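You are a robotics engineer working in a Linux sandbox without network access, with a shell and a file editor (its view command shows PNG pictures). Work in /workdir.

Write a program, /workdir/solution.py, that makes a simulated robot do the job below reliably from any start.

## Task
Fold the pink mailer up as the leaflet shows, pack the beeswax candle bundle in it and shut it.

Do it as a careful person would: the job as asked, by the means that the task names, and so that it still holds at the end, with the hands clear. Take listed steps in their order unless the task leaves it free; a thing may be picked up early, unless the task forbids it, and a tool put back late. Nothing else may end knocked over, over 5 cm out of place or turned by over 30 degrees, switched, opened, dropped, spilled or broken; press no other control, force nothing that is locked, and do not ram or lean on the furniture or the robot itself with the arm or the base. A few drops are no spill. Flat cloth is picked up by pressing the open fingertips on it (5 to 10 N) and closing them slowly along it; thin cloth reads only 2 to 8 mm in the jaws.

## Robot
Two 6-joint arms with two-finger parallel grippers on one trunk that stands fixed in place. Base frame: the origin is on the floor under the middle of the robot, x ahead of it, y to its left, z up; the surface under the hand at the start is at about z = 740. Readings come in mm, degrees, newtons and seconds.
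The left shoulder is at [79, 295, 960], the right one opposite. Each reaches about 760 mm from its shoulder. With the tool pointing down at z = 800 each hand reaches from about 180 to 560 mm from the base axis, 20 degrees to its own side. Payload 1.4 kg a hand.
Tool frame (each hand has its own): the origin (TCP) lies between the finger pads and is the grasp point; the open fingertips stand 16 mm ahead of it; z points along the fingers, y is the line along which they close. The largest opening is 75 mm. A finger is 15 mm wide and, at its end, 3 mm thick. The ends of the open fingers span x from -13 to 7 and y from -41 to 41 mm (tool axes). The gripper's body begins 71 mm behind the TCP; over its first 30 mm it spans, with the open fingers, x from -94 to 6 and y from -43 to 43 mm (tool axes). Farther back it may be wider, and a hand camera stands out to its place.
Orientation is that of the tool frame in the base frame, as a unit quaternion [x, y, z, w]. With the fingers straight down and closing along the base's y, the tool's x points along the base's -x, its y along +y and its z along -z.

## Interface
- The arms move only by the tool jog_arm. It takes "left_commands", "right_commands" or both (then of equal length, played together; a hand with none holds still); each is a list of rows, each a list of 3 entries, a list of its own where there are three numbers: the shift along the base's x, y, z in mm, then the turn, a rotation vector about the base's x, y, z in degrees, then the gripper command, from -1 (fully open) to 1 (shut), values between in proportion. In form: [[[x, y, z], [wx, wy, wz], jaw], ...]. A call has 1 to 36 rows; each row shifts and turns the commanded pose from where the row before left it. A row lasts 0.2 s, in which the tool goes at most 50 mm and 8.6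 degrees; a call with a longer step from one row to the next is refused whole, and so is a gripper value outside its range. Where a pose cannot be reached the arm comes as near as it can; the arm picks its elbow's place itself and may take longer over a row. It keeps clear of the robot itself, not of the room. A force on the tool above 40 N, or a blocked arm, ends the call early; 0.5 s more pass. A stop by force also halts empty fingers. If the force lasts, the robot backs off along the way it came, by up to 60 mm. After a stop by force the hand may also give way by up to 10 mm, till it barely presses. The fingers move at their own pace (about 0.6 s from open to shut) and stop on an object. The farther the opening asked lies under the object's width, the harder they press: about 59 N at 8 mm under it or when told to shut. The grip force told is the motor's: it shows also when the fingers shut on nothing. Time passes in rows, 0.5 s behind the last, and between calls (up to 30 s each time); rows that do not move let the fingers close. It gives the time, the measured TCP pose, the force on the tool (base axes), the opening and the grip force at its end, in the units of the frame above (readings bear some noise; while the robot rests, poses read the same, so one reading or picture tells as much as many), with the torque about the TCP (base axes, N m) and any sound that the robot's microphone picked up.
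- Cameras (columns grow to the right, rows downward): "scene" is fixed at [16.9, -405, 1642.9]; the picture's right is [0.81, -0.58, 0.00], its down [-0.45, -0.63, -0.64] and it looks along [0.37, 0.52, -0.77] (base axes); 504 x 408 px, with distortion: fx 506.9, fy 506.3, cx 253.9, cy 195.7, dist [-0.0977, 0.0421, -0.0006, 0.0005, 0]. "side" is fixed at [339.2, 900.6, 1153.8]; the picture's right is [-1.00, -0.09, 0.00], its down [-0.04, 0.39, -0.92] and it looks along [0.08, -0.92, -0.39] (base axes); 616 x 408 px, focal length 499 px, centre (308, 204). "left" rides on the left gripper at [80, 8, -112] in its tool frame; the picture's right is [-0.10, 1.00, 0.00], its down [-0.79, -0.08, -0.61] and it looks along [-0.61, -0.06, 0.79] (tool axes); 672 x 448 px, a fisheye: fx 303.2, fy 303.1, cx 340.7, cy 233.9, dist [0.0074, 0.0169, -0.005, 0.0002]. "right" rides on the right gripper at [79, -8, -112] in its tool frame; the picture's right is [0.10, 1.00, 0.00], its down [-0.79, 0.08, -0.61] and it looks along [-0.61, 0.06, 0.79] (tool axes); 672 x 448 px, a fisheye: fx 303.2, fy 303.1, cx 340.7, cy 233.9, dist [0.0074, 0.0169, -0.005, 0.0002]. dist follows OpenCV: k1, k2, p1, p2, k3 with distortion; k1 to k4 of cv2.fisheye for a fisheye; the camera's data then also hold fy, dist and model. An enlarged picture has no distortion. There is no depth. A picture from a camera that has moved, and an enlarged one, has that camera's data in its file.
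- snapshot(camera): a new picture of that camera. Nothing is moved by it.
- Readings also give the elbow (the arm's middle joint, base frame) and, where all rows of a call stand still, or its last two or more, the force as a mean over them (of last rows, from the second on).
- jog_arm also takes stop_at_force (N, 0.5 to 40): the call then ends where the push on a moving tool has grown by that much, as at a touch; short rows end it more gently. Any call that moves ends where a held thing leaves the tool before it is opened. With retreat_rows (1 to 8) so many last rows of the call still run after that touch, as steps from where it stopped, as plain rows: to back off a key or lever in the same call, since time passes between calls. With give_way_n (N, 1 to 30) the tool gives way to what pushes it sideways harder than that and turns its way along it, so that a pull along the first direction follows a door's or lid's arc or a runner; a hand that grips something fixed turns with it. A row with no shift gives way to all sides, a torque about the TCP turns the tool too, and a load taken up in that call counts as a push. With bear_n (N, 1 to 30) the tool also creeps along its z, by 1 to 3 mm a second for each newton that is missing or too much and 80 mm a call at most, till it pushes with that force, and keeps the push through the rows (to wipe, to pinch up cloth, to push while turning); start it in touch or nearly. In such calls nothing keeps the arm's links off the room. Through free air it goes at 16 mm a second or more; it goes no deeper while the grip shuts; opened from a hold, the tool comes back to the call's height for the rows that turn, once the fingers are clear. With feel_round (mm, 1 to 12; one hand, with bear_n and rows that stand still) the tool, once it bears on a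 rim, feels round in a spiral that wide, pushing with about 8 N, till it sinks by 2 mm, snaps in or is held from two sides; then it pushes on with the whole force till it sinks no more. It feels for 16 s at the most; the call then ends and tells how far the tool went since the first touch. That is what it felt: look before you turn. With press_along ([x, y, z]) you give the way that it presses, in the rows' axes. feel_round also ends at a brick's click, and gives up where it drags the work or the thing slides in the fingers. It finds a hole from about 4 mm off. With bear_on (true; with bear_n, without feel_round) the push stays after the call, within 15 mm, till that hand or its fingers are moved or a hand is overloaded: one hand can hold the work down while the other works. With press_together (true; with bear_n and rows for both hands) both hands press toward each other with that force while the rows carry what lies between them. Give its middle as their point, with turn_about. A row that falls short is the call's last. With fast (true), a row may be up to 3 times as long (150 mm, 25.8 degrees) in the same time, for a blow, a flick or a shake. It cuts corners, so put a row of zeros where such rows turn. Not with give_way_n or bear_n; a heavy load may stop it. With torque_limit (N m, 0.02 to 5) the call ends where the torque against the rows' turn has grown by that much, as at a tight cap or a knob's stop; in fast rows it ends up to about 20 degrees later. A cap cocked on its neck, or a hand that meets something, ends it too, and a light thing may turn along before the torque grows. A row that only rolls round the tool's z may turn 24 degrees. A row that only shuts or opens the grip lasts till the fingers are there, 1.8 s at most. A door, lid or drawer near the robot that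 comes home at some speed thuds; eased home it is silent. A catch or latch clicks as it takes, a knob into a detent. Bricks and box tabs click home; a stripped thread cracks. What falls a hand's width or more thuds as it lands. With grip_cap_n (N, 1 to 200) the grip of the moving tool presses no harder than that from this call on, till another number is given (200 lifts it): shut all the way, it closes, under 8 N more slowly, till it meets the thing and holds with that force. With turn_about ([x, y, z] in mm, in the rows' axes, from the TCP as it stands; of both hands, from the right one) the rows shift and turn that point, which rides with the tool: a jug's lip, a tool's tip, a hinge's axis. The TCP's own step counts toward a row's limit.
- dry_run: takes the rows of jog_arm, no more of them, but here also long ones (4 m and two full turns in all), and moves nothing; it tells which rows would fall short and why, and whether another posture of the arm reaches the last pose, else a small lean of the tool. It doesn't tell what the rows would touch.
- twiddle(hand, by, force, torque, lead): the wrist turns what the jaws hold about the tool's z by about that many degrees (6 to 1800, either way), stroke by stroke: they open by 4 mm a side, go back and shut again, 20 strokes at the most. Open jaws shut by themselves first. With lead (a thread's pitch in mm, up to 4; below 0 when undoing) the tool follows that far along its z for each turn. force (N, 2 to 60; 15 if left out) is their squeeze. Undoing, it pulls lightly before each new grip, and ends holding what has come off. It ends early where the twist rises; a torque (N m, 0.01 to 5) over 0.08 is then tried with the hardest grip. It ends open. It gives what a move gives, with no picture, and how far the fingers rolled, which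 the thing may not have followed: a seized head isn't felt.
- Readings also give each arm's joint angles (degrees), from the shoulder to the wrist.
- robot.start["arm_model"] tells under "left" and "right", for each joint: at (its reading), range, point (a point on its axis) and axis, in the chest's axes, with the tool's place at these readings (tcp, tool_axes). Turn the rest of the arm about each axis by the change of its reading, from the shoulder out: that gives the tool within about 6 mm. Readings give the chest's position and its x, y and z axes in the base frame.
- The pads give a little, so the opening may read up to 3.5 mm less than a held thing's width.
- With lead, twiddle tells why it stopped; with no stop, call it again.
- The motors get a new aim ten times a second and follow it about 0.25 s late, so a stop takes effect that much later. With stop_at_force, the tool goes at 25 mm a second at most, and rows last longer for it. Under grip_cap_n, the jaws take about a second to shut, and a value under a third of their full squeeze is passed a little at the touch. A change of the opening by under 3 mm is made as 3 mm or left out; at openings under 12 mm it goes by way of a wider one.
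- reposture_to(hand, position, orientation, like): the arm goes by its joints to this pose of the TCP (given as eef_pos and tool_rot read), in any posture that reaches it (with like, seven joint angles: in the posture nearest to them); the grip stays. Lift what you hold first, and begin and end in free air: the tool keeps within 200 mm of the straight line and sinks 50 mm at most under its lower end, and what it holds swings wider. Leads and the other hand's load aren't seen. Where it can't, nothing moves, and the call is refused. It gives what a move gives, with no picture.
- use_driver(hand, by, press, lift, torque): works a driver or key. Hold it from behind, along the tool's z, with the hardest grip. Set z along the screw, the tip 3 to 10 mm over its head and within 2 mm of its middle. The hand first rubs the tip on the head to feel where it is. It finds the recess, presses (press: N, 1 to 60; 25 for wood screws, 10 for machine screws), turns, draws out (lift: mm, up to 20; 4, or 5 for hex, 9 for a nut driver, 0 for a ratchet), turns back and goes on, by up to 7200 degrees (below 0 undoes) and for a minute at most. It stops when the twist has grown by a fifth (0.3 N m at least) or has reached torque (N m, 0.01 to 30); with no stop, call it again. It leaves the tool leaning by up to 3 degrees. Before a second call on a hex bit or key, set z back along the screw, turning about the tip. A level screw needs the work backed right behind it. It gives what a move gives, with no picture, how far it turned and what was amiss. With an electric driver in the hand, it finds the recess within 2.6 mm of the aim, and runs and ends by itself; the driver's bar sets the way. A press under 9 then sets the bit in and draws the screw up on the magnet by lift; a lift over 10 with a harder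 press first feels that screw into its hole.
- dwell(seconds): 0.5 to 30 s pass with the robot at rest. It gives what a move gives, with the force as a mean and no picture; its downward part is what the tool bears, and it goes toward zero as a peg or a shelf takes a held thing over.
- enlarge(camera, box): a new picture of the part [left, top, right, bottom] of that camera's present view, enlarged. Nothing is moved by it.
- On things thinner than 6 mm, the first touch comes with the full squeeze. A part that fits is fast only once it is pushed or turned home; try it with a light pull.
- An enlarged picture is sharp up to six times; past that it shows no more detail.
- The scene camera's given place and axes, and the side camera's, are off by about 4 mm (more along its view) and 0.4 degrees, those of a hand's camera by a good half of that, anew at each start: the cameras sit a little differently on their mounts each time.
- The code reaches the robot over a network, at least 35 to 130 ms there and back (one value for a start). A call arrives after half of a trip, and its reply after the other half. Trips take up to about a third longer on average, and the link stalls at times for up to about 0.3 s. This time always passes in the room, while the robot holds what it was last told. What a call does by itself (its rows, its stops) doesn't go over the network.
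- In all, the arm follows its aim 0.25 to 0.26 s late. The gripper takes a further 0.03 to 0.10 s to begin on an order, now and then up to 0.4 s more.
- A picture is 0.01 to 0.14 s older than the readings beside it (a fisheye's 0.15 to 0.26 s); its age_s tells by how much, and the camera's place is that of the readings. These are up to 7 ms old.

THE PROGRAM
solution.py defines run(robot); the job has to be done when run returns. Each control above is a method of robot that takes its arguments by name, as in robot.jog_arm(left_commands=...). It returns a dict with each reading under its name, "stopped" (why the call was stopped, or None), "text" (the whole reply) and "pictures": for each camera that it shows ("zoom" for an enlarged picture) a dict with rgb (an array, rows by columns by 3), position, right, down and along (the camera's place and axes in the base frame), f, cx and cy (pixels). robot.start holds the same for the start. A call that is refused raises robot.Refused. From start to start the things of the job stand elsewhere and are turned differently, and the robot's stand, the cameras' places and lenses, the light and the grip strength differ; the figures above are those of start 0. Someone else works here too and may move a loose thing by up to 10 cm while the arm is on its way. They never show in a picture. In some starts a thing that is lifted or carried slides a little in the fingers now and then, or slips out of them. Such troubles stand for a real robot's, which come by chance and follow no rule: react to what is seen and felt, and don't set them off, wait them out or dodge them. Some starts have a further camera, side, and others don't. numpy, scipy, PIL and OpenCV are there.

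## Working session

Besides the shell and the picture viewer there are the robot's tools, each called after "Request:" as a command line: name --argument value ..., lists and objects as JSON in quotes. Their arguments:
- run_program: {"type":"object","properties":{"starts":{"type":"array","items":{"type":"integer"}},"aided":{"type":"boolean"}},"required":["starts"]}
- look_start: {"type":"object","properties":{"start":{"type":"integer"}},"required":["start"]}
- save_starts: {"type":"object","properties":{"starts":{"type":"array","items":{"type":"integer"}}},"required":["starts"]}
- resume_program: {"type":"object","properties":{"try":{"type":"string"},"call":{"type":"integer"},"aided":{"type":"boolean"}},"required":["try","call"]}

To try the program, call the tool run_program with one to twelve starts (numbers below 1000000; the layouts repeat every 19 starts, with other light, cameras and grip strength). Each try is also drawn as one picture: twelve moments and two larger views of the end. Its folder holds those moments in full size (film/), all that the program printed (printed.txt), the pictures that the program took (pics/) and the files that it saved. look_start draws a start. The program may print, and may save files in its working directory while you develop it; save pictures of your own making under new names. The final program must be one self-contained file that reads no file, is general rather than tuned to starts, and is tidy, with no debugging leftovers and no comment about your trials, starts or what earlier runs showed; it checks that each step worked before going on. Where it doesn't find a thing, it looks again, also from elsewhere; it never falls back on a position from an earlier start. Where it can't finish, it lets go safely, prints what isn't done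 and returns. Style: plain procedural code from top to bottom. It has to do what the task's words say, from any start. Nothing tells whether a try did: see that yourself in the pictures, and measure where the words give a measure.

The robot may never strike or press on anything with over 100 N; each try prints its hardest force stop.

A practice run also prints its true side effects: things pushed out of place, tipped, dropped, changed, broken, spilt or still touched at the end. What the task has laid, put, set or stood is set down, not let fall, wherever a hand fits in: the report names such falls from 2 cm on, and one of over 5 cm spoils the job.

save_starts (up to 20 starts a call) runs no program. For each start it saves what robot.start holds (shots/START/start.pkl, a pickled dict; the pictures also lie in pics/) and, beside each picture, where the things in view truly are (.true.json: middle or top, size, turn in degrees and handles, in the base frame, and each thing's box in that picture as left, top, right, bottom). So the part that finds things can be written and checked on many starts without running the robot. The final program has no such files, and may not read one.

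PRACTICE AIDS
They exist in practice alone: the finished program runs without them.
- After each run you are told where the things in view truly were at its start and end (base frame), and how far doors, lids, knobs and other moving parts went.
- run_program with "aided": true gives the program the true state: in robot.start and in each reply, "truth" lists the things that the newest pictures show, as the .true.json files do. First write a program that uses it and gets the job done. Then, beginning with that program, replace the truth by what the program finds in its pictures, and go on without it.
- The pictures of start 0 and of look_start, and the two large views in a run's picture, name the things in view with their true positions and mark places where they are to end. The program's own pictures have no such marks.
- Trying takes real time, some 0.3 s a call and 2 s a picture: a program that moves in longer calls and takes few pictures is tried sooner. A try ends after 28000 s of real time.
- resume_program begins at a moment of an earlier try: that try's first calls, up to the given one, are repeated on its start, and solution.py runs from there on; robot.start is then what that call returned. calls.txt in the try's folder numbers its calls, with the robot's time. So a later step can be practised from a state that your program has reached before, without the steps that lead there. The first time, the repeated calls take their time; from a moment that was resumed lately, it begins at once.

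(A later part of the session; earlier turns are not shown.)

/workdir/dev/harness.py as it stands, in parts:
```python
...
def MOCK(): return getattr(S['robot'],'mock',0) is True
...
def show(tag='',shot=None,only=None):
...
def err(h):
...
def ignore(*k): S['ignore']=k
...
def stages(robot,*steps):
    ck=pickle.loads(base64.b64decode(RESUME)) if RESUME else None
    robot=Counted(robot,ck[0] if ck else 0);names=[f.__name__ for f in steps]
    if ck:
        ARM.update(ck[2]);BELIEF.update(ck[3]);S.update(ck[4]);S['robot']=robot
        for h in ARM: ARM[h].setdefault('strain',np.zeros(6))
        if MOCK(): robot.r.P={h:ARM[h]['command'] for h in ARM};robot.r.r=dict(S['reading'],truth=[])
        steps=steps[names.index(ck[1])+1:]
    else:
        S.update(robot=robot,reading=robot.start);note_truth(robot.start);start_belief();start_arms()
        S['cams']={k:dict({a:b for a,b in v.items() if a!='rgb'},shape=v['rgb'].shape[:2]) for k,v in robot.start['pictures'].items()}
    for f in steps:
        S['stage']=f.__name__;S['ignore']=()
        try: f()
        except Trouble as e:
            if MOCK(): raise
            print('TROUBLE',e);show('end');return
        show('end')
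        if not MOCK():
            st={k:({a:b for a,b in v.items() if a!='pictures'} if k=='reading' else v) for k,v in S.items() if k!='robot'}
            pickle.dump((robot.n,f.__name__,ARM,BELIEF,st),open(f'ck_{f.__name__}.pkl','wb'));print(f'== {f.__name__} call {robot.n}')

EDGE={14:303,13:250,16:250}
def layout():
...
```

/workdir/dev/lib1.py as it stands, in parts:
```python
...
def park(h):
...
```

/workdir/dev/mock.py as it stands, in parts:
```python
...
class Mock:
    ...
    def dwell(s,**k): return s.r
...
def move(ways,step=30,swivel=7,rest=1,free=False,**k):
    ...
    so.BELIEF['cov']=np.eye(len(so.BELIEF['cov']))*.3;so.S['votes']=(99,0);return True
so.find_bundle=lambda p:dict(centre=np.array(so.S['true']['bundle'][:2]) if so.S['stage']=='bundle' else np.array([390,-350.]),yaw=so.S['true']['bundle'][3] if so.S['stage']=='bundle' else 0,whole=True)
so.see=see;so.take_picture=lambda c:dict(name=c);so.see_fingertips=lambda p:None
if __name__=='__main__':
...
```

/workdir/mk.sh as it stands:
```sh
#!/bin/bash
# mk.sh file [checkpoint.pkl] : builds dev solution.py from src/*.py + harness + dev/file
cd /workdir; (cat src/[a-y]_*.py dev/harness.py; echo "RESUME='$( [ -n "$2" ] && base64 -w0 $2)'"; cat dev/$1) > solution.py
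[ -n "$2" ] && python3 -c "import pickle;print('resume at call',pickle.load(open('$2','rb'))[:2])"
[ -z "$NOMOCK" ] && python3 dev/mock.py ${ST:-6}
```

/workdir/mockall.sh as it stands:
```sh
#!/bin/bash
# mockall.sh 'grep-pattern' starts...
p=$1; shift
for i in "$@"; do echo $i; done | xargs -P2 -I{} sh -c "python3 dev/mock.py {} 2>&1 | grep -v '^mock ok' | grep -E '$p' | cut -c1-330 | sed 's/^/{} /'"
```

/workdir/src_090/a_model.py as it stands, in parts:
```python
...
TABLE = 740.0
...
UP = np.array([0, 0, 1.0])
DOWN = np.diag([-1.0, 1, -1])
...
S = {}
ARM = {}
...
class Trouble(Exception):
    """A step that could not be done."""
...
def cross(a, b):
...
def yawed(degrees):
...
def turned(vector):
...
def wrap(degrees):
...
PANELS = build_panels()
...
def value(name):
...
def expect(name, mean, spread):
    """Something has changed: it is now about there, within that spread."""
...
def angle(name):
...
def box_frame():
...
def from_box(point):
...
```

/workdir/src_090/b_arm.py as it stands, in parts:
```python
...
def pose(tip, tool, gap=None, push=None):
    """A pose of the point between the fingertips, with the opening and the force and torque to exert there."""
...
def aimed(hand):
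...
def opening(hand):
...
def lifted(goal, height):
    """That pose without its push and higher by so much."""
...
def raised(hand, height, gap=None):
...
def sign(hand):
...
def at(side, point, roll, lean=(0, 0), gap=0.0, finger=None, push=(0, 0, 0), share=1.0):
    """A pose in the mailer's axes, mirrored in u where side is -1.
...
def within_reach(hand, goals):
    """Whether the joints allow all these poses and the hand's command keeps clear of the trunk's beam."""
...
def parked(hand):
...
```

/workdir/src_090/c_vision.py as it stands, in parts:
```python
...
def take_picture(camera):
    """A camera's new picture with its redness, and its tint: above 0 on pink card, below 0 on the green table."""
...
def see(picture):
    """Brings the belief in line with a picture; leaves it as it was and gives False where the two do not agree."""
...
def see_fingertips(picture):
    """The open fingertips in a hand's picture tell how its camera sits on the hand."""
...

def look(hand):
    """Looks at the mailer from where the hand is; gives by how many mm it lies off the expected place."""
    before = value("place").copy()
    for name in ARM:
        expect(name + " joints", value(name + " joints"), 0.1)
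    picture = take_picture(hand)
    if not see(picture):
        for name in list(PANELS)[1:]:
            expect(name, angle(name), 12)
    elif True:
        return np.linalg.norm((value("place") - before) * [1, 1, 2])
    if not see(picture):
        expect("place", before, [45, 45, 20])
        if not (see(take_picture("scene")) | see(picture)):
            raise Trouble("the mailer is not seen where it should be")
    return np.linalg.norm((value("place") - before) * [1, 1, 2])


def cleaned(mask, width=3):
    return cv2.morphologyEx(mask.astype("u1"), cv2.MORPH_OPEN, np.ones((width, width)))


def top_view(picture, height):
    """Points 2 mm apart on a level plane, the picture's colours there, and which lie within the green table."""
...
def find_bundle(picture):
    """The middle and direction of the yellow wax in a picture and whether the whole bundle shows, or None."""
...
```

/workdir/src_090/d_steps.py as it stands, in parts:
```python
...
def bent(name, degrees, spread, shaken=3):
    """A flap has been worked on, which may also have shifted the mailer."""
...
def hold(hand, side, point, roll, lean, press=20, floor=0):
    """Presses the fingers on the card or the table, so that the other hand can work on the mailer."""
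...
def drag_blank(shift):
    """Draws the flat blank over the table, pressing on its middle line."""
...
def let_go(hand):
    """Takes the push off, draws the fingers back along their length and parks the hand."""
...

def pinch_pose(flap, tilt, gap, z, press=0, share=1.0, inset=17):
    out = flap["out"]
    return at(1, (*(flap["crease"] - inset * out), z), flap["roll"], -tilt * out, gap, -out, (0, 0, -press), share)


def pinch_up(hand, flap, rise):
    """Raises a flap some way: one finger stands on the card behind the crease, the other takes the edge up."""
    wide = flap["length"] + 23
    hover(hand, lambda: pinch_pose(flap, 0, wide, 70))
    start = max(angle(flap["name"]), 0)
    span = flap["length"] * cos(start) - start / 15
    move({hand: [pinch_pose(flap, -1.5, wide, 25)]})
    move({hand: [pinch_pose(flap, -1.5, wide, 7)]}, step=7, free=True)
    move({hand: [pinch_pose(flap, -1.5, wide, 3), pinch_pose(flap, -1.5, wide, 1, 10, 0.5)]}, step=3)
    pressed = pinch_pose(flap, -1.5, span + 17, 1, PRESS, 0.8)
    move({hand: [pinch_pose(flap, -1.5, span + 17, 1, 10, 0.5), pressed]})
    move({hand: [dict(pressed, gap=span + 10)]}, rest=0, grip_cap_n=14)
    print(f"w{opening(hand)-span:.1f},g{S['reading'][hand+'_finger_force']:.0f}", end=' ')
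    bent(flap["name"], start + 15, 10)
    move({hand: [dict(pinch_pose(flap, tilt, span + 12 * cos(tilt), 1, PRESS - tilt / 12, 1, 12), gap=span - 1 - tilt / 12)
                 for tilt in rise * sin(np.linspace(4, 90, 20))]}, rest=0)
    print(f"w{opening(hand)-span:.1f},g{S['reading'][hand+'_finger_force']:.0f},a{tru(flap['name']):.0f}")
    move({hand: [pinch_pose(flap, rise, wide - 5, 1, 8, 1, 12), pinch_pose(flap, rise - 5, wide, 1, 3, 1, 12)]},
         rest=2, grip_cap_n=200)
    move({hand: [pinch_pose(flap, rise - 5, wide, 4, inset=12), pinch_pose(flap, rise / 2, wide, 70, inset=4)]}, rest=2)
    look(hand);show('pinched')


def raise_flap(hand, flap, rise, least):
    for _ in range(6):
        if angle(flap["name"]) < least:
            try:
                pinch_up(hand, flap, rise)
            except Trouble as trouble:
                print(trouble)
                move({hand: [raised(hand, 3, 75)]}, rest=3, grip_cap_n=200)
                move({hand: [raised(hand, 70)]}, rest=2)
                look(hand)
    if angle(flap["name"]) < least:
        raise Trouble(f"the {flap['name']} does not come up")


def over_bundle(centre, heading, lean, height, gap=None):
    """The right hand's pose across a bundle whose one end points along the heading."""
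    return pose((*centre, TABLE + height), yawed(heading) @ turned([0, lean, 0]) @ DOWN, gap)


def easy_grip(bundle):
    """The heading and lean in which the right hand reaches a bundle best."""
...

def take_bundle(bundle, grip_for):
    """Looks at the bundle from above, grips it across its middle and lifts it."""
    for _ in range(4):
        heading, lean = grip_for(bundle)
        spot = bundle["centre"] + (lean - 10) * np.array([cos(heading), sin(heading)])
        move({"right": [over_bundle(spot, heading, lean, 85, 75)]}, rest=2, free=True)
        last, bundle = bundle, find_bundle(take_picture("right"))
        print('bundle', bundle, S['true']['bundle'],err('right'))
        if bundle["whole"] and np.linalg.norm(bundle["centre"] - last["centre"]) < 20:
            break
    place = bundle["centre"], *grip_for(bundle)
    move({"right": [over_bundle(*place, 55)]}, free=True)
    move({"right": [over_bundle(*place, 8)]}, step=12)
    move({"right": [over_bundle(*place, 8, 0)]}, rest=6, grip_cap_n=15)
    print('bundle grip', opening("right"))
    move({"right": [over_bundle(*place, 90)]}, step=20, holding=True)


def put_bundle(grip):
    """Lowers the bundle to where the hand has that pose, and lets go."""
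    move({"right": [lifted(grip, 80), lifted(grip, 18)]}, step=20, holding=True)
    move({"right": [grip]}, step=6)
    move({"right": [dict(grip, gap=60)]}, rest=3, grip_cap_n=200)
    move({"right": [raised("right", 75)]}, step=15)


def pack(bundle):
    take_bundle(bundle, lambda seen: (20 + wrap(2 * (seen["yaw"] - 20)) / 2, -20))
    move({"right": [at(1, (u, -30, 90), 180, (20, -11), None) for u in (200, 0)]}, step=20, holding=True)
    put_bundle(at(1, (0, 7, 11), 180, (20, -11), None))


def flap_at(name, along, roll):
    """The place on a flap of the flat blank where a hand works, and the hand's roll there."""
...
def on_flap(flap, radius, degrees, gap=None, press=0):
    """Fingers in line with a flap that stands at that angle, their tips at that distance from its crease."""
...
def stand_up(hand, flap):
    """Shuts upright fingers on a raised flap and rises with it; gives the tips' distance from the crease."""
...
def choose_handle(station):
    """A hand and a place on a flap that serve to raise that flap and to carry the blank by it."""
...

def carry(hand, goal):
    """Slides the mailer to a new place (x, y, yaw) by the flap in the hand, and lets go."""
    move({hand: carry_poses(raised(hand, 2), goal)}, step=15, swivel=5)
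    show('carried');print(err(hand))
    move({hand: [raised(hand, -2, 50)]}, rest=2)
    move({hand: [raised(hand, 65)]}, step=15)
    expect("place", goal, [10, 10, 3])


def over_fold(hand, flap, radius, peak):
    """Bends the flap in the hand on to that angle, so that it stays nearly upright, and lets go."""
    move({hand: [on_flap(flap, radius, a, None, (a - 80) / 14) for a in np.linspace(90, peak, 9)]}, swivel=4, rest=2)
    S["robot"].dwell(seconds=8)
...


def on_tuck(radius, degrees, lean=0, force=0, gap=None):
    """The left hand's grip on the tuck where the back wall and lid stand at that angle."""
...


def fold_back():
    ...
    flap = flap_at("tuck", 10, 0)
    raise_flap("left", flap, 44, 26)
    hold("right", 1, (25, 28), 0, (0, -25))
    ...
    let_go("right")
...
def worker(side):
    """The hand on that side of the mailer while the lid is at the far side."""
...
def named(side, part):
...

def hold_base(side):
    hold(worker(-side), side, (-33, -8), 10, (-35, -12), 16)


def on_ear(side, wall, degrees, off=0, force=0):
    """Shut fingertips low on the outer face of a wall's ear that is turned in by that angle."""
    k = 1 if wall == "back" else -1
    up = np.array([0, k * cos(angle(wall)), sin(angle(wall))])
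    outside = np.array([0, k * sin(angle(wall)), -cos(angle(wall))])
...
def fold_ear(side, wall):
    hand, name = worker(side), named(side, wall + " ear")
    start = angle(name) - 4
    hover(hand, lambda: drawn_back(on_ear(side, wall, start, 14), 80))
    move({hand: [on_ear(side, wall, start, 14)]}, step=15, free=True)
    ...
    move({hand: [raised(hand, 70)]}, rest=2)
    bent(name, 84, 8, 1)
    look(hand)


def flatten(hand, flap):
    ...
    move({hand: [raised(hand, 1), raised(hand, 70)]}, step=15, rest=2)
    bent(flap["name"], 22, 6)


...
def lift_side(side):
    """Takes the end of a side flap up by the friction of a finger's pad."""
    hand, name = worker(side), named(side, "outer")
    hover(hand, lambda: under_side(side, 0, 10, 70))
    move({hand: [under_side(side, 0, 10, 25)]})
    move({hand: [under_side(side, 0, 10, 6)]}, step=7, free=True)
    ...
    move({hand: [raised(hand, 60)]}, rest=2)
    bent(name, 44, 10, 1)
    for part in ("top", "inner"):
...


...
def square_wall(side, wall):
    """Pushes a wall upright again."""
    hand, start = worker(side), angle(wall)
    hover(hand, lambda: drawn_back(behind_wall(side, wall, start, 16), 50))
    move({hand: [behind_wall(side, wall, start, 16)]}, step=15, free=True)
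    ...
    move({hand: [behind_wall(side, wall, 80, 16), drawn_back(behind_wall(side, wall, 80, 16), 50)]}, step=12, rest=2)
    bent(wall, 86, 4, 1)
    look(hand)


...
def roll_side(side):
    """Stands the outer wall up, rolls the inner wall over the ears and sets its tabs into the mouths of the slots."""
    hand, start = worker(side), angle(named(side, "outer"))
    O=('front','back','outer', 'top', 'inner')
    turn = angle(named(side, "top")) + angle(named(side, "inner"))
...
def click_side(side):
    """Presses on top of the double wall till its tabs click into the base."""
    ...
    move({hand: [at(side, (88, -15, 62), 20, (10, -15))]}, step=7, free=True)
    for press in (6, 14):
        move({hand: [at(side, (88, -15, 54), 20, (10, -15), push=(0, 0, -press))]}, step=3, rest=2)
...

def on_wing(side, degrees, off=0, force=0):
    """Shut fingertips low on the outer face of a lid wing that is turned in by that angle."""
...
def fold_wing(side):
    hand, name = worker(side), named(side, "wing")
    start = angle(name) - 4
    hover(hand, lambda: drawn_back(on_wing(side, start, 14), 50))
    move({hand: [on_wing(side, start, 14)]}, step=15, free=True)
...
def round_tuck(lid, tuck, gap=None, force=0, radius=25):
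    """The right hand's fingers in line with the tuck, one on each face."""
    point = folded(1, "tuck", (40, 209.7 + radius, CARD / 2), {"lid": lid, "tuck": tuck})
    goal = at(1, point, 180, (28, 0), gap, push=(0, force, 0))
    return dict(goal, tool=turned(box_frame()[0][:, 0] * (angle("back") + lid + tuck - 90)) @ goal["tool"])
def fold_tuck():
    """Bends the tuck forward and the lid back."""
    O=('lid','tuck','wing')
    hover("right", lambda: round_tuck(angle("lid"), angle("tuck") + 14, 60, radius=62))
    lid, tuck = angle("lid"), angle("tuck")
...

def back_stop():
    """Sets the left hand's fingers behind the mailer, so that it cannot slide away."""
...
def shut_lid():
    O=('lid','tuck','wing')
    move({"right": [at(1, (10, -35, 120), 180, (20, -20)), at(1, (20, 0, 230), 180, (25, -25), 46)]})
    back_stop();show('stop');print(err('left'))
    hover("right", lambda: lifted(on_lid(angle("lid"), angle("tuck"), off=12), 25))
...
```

```bash
cd /workdir; df -h . | tail -1; python3 - <<'E'
import re
p='src/d_steps.py';s=open(p).read()
# mark dev lines so that the final build can strip them
out=[]
for l in s.split('\n'):
    t=l.strip()
    if re.match(r"(show\(|print\((f?['\"]w|'hold'|'z'|err|\(measured|'bundle|lean)|O=|photo\()",t): l+='  #D'
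    elif ';show(' in l:
        a,b=l.split(';show(',1);ind=l[:len(l)-len(l.lstrip())];l=a+'\n'+ind+'show('+b+'  #D'
    out.append(l)
open(p,'w').write('\n'.join(out))
E
grep -n 'print\|show(' src/d_steps.py | grep -v '#D'
cat > src/e_job.py <<'E'
# ---------------------------------------------------------------- the job

def recover(*names):
    """After a failed deed both hands let go and look; the named folds may have gone anywhere."""
    for hand, arm in ARM.items():
        move({hand: [raised(hand, 2, arm["gap"] + 15 * (opening(hand) > arm["gap"] + 0.8))]}, rest=3, grip_cap_n=200)
    for hand in ARM:
        let_go(hand)
    S["hold"] = None
    bent("lid", angle("lid"), 3, 8)
    for name in names:
        expect(name, angle(name), 30)
    for hand in ARM:
        look(hand)


def ensure(what, done, deed, *args, folds=()):
    """Repeats a deed, each time from how things are then seen to be, till it is done."""
    for _ in range(6):
        if done():
            return
        try:
            deed(*args)
        except Trouble as trouble:
            print(f"{what}: {trouble}")
            show('trouble')  #D
            recover(*folds)
    if not done():
        raise Trouble(what + " did not work")


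def fold_to(name, least, deed, *args):
    ensure("folding the " + name, lambda: angle(name) >= least, deed, *args, folds=[name])


def find_mailer():
    """Finds the blank and the table's near edge, which sets the two places where the mailer is worked on."""
    move({hand: [parked(hand)] for hand in ARM}, rest=2)
    expect("place", (350, 120, 0), 0)
    scene = take_picture("scene")
    if not (see(scene) or see(take_picture("left")) or see(take_picture("right"))):
        raise Trouble("the flat mailer is not seen")
    points, _, table = top_view(scene, 0)
    near = points[table][:, 0].min() + 80
    S.update(across=(max(near, 300), 60, 0), facing=(max(near, 376), 0, -90), hold=None)
    print(S['across'], EDGE.get(layout()))  #D


def calibrate():
    """Each hand views the blank from several sides, which tells the errors of its camera and joints."""
    for hand in ARM:
        k = sign(hand)
        for shift, roll, lean in (((-10, 30, 130), -25, (-10, 0)), ((0, 60, 100), -95, (0, 25)),
                                  ((-20, 0, 110), -55, (-15, -10)), ((0, 80, 140), 5, (-10, 20))):
            x, y, z = box_frame()[1] + np.array(shift) * [1, k, 1]
            tool = turned(cross(UP, (lean[0], k * lean[1], 0))) @ yawed(k * roll) @ DOWN
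            views = [pose((np.clip(x, 330, 390), k * (max(k * y, -40) + nearer), z), tool, 75) for nearer in (0, 40, 80, 120)]
            move({hand: [view for view in views if within_reach(hand, [view])][:1] + [raised(hand, 0)][:0]}, rest=2, free=True)
            picture = take_picture(hand)
            see_fingertips(picture)
            follow(picture)
        move({hand: [parked(hand)]})


def clear_bundle():
    """Lays the bundle aside, out of the way of the blank."""
    S["aside"] = np.array([S["across"][0] + 90, -350])
    bundle = search_bundle()
    take_bundle(bundle, easy_grip)
    put_bundle(over_bundle(S["aside"], 0, easy_grip(bundle)[1], 7))
    park()


def lies_at(station):
    off = value("place") - station
    return np.linalg.norm(off[:2]) < 18 and abs(wrap(off[2])) < 7


def fetch_blank():
    """Slides the blank on by a raised flap or, where none is in reach, draws it nearer."""
    park()
    choice = choose_handle(S["across"])
    if not choice:
        handle, spot = ((0, -54, 0), (300, 80, TABLE)) if value("place")[2] > -72 else ((85, 167, 0), (375, 60, TABLE))
        shift = spot - from_box(handle)
        shift *= min(1, 75 / np.linalg.norm(shift))
        hand = drag_blank(shift)
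        expect("place", value("place") + [*0.9 * shift[:2], 0], [10, 10, 4])
        look(hand)
        return
    hand, flap, rise = choice
    ignore(flap['name'])  #D
    fold_to(flap["name"], 28, pinch_up, hand, flap, rise)
    carry(hand, flap, S["across"])
    if flap["name"] != "front":
        ensure("flattening the " + flap["name"], lambda: angle(flap["name"]) < 28, flatten, hand, flap)


def bring_blank():
    ensure("fetching the blank", lambda: lies_at(S["across"]), fetch_blank)
    park()


def raise_front():
    ignore('front')  #D
    fold_to("front", 76, fold_front)


def raise_back():
    ignore('tuck')  #D
    fold_to("back", 72, fold_back)


def turn_mailer():
    ignore('front')  #D
    ensure("turning the mailer", lambda: lies_at(S["facing"]), carry, "left", flap_at("front", 25, 0), S["facing"])


def fold_ears():
    ignore('back ear', 'front ear')  #D
    for side in (1, -1):
        for wall in ("back", "front"):
            fold_to(named(side, wall + " ear"), 72, fold_ear, side, wall)
            fold_to(wall, 77, square_wall, side, wall)


def close_side(side):
    """Rolls a side wall over its ears till its tabs have clicked into the base."""
    ignore('outer', 'top', 'inner')  #D
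    fold_to(named(side, "outer"), 24, lift_side, side)
    roll_side(side)
    S["locked"] = side if click_side(side) else None


def close_sides():
    for side in (-1, 1):
        ensure(f"locking the {worker(side)} wall", lambda: S.get("locked") == side, close_side, side,
               folds=[named(side, part) for part in ("outer", "top", "inner")])


def fold_lid_flaps():
    ignore('right wing')  #D
    fold_to("right wing", 82, fold_wing, 1)
    ignore('tuck')  #D
    fold_to("tuck", 36, fold_tuck)
    ignore('left wing')  #D
    fold_to("left wing", 82, fold_wing, -1)


def pack_bundle():
    park()
    pack(dict(centre=S["aside"], yaw=0))
    print(S['true']['bundle'])  #D


def close_mailer():
    ignore('lid', 'tuck')  #D
    shut_lid()
E
cat > dev/s1.py <<'E'
def ears1():
    ignore('back ear', 'front ear')
    for wall in ("back", "front"):
        fold_to(named(1, wall + " ear"), 72, fold_ear, 1, wall);fold_to(wall, 77, square_wall, 1, wall)
def side1():
    ensure("locking",lambda:S.get("locked")==-1,close_side,-1,folds=[named(-1, part) for part in ("outer", "top", "inner")])
def side2():
    ensure("locking",lambda:S.get("locked")==1,close_side,1,folds=[named(1, part) for part in ("outer", "top", "inner")])
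def cal2(): calibrate()
def run(robot): stages(robot,find_mailer,calibrate,clear_bundle,bring_blank,cal2,raise_front,raise_back,turn_mailer,ears1,fold_ears,side1,side2,fold_lid_flaps,pack_bundle,close_mailer)
E
python3 - <<'E'
p='/workdir/src/d_steps.py';s=open(p).read()
def rep(a,b,n=1):
    global s
    assert s.count(a)>=1,a
    s=s.replace(a,b)
i=s.index('def raise_flap');j=s.index('def over_bundle');s=s[:i]+s[j:]
rep('''def pinch_pose(''','''def park():
    """Takes both hands away, the one that holds the mailer down last."""
    for hand in sorted(ARM, key=lambda name: ARM[name]["push"].any()):
        if ARM[hand]["push"].any():
            let_go(hand)
        elif np.linalg.norm(aimed(hand)["tip"] - parked(hand)["tip"]) > 30:
            move({hand: [parked(hand)]})
    S["hold"] = None


def pinch_pose(''')
rep('''def carry(hand, goal):
    """Slides the mailer to a new place (x, y, yaw) by the flap in the hand, and lets go."""
''','''def carry(hand, flap, goal):
    """Slides the mailer to a new place (x, y, yaw) by a raised flap."""
    stand_up(hand, flap)
''')
rep('''    expect("place", goal, [10, 10, 3])
''','''    bent(flap["name"], max(angle(flap["name"]), 48), 6)
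    expect("place", goal, [10, 10, 3])
    look(hand)
''')
i=s.index('def over_fold');j=s.index('def on_tuck')
s=s[:i]+'''def fold_front():
    """Bends the front wall far over, so that it springs back to upright."""
    flap = flap_at("front", 25, 0)
    fold_to("front", 28, pinch_up, "left", flap, 50)
    radius = stand_up("left", flap)
    move({"left": [on_flap(flap, radius, a, None, (a - 80) / 14) for a in np.linspace(90, 150, 9)]}, swivel=4, rest=2)
    S["robot"].dwell(seconds=8)
    show('overfolded', only=('front',));print(err('left'))  #D
    move({"left": [on_flap(flap, radius, a) for a in np.linspace(150, 105, 7)]}, swivel=5, rest=0)
    move({"left": [on_flap(flap, radius, 100, 50)]}, rest=2)
    move({"left": [raised("left", 65)]}, step=15, rest=2)
    bent("front", 85, 6, 6)
    for name in ("left front ear", "right front ear"):
        expect(name, -10, 5)
    look("left")


'''+s[j:]
rep('raise_flap("left", flap, 44, 26)','fold_to("tuck", 26, pinch_up, "left", flap, 44)')
rep('''def hold_base(side):
    hold(worker(-side), side, (-33, -8), 10, (-35, -12), 16)
''','''def hold_base(side):
    """The hand from the other side holds the base down; it stands more upright beside a folded wing."""
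    upright = angle(named(-side, "wing")) > 60
    if S["hold"] != (side, upright):
        park()
        hold(worker(-side), side, *(((-25, -8), -10, (-25, -9)) if upright else ((-33, -8), 10, (-35, -12))), 16)
        S["hold"] = side, upright
''')
rep('''    hand, name = worker(side), named(side, wall + " ear")
''','''    hand, name = worker(side), named(side, wall + " ear")
    hold_base(side)
''')
rep('''    bent(name, 84, 8, 1)
''','''    bent(name, 86, 6, 1)
    expect(wall, angle(wall) - 5, 5)
''')
rep('''    bent(flap["name"], 22, 6)
''','''    bent(flap["name"], 20, 6)
    look(hand)
''')
rep('''    hand, name = worker(side), named(side, "outer")
''','''    hand, name = worker(side), named(side, "outer")
    hold_base(side)
''')
rep('bent(name, 44, 10, 1)','bent(name, 35, 10, 1)')
rep('''    hand, start = worker(side), angle(wall)
''','''    hold_base(side)
    hand, start = worker(side), angle(wall)
''')
rep('''    bent(wall, 86, 4, 1)
''','''    bent(wall, 84, 4, 1)
    expect(named(side, "wing"), angle(named(side, "wing")), 8)
''')
rep('''    hand, start = worker(side), angle(named(side, "outer"))
''','''    hold_base(side)
    hand, start = worker(side), angle(named(side, "outer"))
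''')
i=s.index('    for press in (6, 14):');j=s.index('def on_wing')
s=s[:i]+'''    clicks = 0
    for press in (6, 14):
        move({hand: [at(side, (88, -15, 54), 20, (10, -15), push=(0, 0, -press))]}, step=3, rest=2)
        clicks += S["reading"]["text"].count("click")
        show(press, only=('outer', 'top', 'inner'));print(err(hand))  #D
    move({hand: [raised(hand, 1), raised(hand, 50)]}, rest=2)
    for name, degrees in ((named(side, "top"), 86), (named(side, "inner"), 94), ("front", 88), ("back", 88)):
        expect(name, degrees, 3)
    return clicks > 0 or MOCK()


'''+s[j:]
rep('''    hand, name = worker(side), named(side, "wing")
''','''    hand, name = worker(side), named(side, "wing")
    hold_base(side)
''')
rep('(40, 209.7 + radius','(55, 209.7 + radius');rep('goal = at(1, point, 180, (28, 0), gap','goal = at(1, point, 180, (38, 0), gap')
rep('''    """Bends the tuck forward and the lid back."""
''','''    """Bends the tuck forward and the lid back."""
    hold_base(1)
''')
rep('''def take_bundle(''','''def search_bundle():
    return find_bundle(take_picture("scene"))


def take_bundle(''')
open(p,'w').write(s)
p='/workdir/src/c_vision.py';s=open(p).read()
i=s.index('def look(');j=s.index('def cleaned')
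s=s[:i]+'''def follow(picture):
    """Finds the mailer in a hand's picture; gives by how many mm it lies off the expected place."""
    before = value("place").copy()
    for name in ARM:
        expect(name + " joints", value(name + " joints"), 0.1)
    if not see(picture):
        for name in list(PANELS)[1:]:
            expect(name, angle(name), 12)
        if not see(picture):
            expect("place", before, [45, 45, 20])
            if not (see(take_picture("scene")) | see(picture)):
                raise Trouble("the mailer is not seen where it should be")
    return np.linalg.norm((value("place") - before) * [1, 1, 2])


def look(hand):
    return follow(take_picture(hand))


'''+s[j:]
open(p,'w').write(s)
p='/workdir/dev/mock.py';s=open(p).read()
rep("so.S['stage']=='bundle'","so.S['stage']=='clear_bundle'")
rep("so.see=see;","so.top_view=lambda p,h:(np.array([[so.EDGE.get(so.layout(),100),0]]),0,np.array([True]))\nso.see=see;")
rep("np.array([390,-350.])","so.S['aside']")
open(p,'w').write(s)
p='/workdir/dev/harness.py';s=open(p).read()
rep("        if MOCK(): robot.r.P","        S.setdefault('hold',None)\n        if MOCK(): robot.r.P")
open(p,'w').write(s)
E
sed -i 's/bent(flap\["name"\], start + 15, 10)/bent(flap["name"], start + (22 if not MOCK() else 30), 15)/' src/d_steps.py
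./mk.sh s1.py | cut -c1-400
```

```text
/dev/vda        252G  2.4G   79G   3% /
116:                print(trouble)
mock ok 670
ears1: r joint 5 J4[163 99 150]
fold_ears: l table 6 [-119  84  9]; l joint 5 J4[-178  88 153]; l front 0 tip[-86 -70 38]@[-92 -68 50]; l left wing 0 tip[-110 100  88]@[-127  88 113]
side1: l beam 27 [-96 -12  9]; l left front ear 0 tip[-83 -12 11]@[-97 -6 27]; l left back ear 6 tip[-92 -12  9]@[-94  1 41]; l tuck 6 tip[-107  -1  96]@[-79 60 194]; hands 32 [364 83 747][368 -33 742]
side2: r tuck 0 tip[100 -1 98]@[ 73 54 196]; r right front ear 0 tip[ 83 -12 11]@[97 -6 27]; r right back ear 4 tip[ 92 -12  9]@[94 1 37]; r right wing 1 tip[ 96 -12  9]@[125 44 110]; r beam 27 [ 96 -12  9]; hands 36 [368 33 742][364 -83 747]
fold_lid_flaps: l joint 5 J4[-168  83 155]; l lid 6 tip[-58 62 101]@[-78 69 110]; l left inner 7 tip[-33 -8  2]@[-82 -1 56]; r lid 0 tip[ 55 113 139]@[ 83 54 156]; r right wing 4 tip[ 55 113 139]@[ 86 56 155]; hands 35 [438 58 841][368 -25 742]
pack_bundle: r front 4 tip[ 0 7 11]@[ 25 -55 56]
close_mailer: l left wing 3 tip[-74 60 30]@[-89 57 55]; l back 0 tip[-74 64 30]@[-85 57 48]; l left back ear 0 tip[-74 60 30]@[-92 55 35]; l left outer 0 tip[-74 60 30]@[-95 55 37]; l left top 1 tip[-74 60 30]@[-89 53 55]; l left inner 1 tip[-74 60 30]@[-88 53 52]; hands 38 [436 74 770][344 39 800]
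```

```bash
cd /workdir
time ./mockall.sh 'UNREACH|Error|Trouble|^calib|^clear|^bring|^cal2|^raise|^turn|out of' 0 1 2 3 4 5 7 8 9 10 11 12 13 14 15 16 17 18 | sort -n | cut -c1-230
```

```text
2 bring_blank: l beam 26 [109 76  0]
3 bring_blank: l joint 4 J4[112 76 150]
4  IndexError('list index out of range')
5 bring_blank: l joint 6 J4[112 76 94]
7 bring_blank: r joint 5 J4[ 25 -64 22]
13 raise_back: l joint 4 J4[ 10 -46 151]
13 turn_mailer: l joint 6 J4[ 25 -37 194]
14 UNREACH raise_back left [ 10.   59.4 234.2] [26. 35. 56. 89. 90. 26.]
14 raise_back: l joint 4 J4[ 10 59 217]
14 raise_front: l joint 5 J4[ 25 -74 118]
15 UNREACH clear_bundle right [ 456.  -236.1   87. ] [-6. 59. 59. 90. 93. -6.]
15 clear_bundle: r joint 3 J4[ 438 -245  87]
16 bring_blank: l joint 5 J4[-25 -61 24]
16 raise_back: l joint 4 J4[ 10 -46 151]
16 turn_mailer: l joint 6 J4[ 25 -37 194]
18 bring_blank: l joint 6 J4[ 25 -64 22]
real	3m43.624s
user	7m6.096s
sys	0m0.998s
```

```bash
cd /workdir; python3 - <<'E'
def edit(p,*pairs):
    s=open(p).read()
    for a,b in pairs:
        assert a in s,a
        s=s.replace(a,b)
    open(p,'w').write(s)
edit('src/e_job.py',
('''    near = points[table][:, 0].min() + 80
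    S.update(across=(max(near, 300), 60, 0), facing=(max(near, 376), 0, -90), hold=None)''','''    edge = points[table][:, 0].min()
    S.update(across=(max(edge + 30, 300), 60, 0), facing=(max(edge + 75, 376), 0, -90), hold=None)'''),
('''            move({hand: [view for view in views if within_reach(hand, [view])][:1] + [raised(hand, 0)][:0]}, rest=2, free=True)
            picture = take_picture(hand)
            see_fingertips(picture)
            follow(picture)
''','''            for view in [view for view in views if within_reach(hand, [view])][:1]:
                move({hand: [view]}, rest=2, free=True)
                picture = take_picture(hand)
                see_fingertips(picture)
                follow(picture)
'''),
('np.array([S["across"][0] + 90, -350])','np.array([S["facing"][0] + 14, -350])'),
("print(S['across'], EDGE","print(edge, EDGE"))
edit('src/d_steps.py',
('move({"right": [over_bundle(*place, 90)]}, step=20, holding=True)','move({"right": [over_bundle(*place, 35)]}, step=15, holding=True)'),
('move({"right": [lifted(grip, 80), lifted(grip, 18)]}, step=20, holding=True)','move({"right": [lifted(grip, 28), lifted(grip, 16)]}, step=20, holding=True)'),
('move({"right": [raised("right", 75)]}, step=15)\n\n\ndef pack','move({"right": [raised("right", 45)]}, step=15)\n\n\ndef pack'),
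('''    move({"right": [at(1, (u, -30, 90), 180, (20, -11), None) for u in (200, 0)]}, step=20, holding=True)
    put_bundle(at(1, (0, 7, 11), 180, (20, -11), None))
''','''    way = ((200, -30, 35), (150, -30, 80), (0, -30, 80), (0, 7, 80))
    move({"right": [at(1, point, 180, (20, -11), None) for point in way]}, step=20, holding=True)
    put_bundle(at(1, (0, 7, 11), 180, (20, -11), None))
    move({"right": [raised("right", 30), at(1, (10, -35, 120), 180, (20, -20)), at(1, (20, 0, 230), 180, (25, -25), 46)]})
'''),
('''    move({"right": [at(1, (10, -35, 120), 180, (20, -20)), at(1, (20, 0, 230), 180, (25, -25), 46)]})
    back_stop()''','''    back_stop()'''))
E
cat > dev/edit.py <<'E'
def edit(p,*pairs):
    p='/workdir/'+p;s=open(p).read()
    for a,b in pairs:
        assert a in s,a
        s=s.replace(a,b)
    open(p,'w').write(s)
def between(p,a,b,new):
    p='/workdir/'+p;s=open(p).read();i=s.index(a);j=s.index(b,i+1) if b else len(s);open(p,'w').write(s[:i]+new+s[j:])
E
NOMOCK=1 ./mk.sh s1.py; ./mockall.sh 'UNREACH|Error|Trouble|^calib|^clear|^bring|^cal2|^raise|^turn|^pack|out of' 4 14 15 1 | sort -n | cut -c1-230
```

```text
1 pack_bundle: r front 4 tip[ 0 7 11]@[ 25 -55 56]
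4 pack_bundle: r front 4 tip[ 0 7 11]@[ 25 -55 56]
14 pack_bundle: r front 4 tip[-0 7 11]@[ 25 -55 56]
14 raise_back: l joint 4 J4[ 10 -46 151]
14 turn_mailer: l joint 5 J4[ 25 -37 194]
15 clear_bundle: r joint 3 J4[ 456 -236  52]
15 pack_bundle: r front 4 tip[ 0 7 11]@[ 25 -55 56]
```

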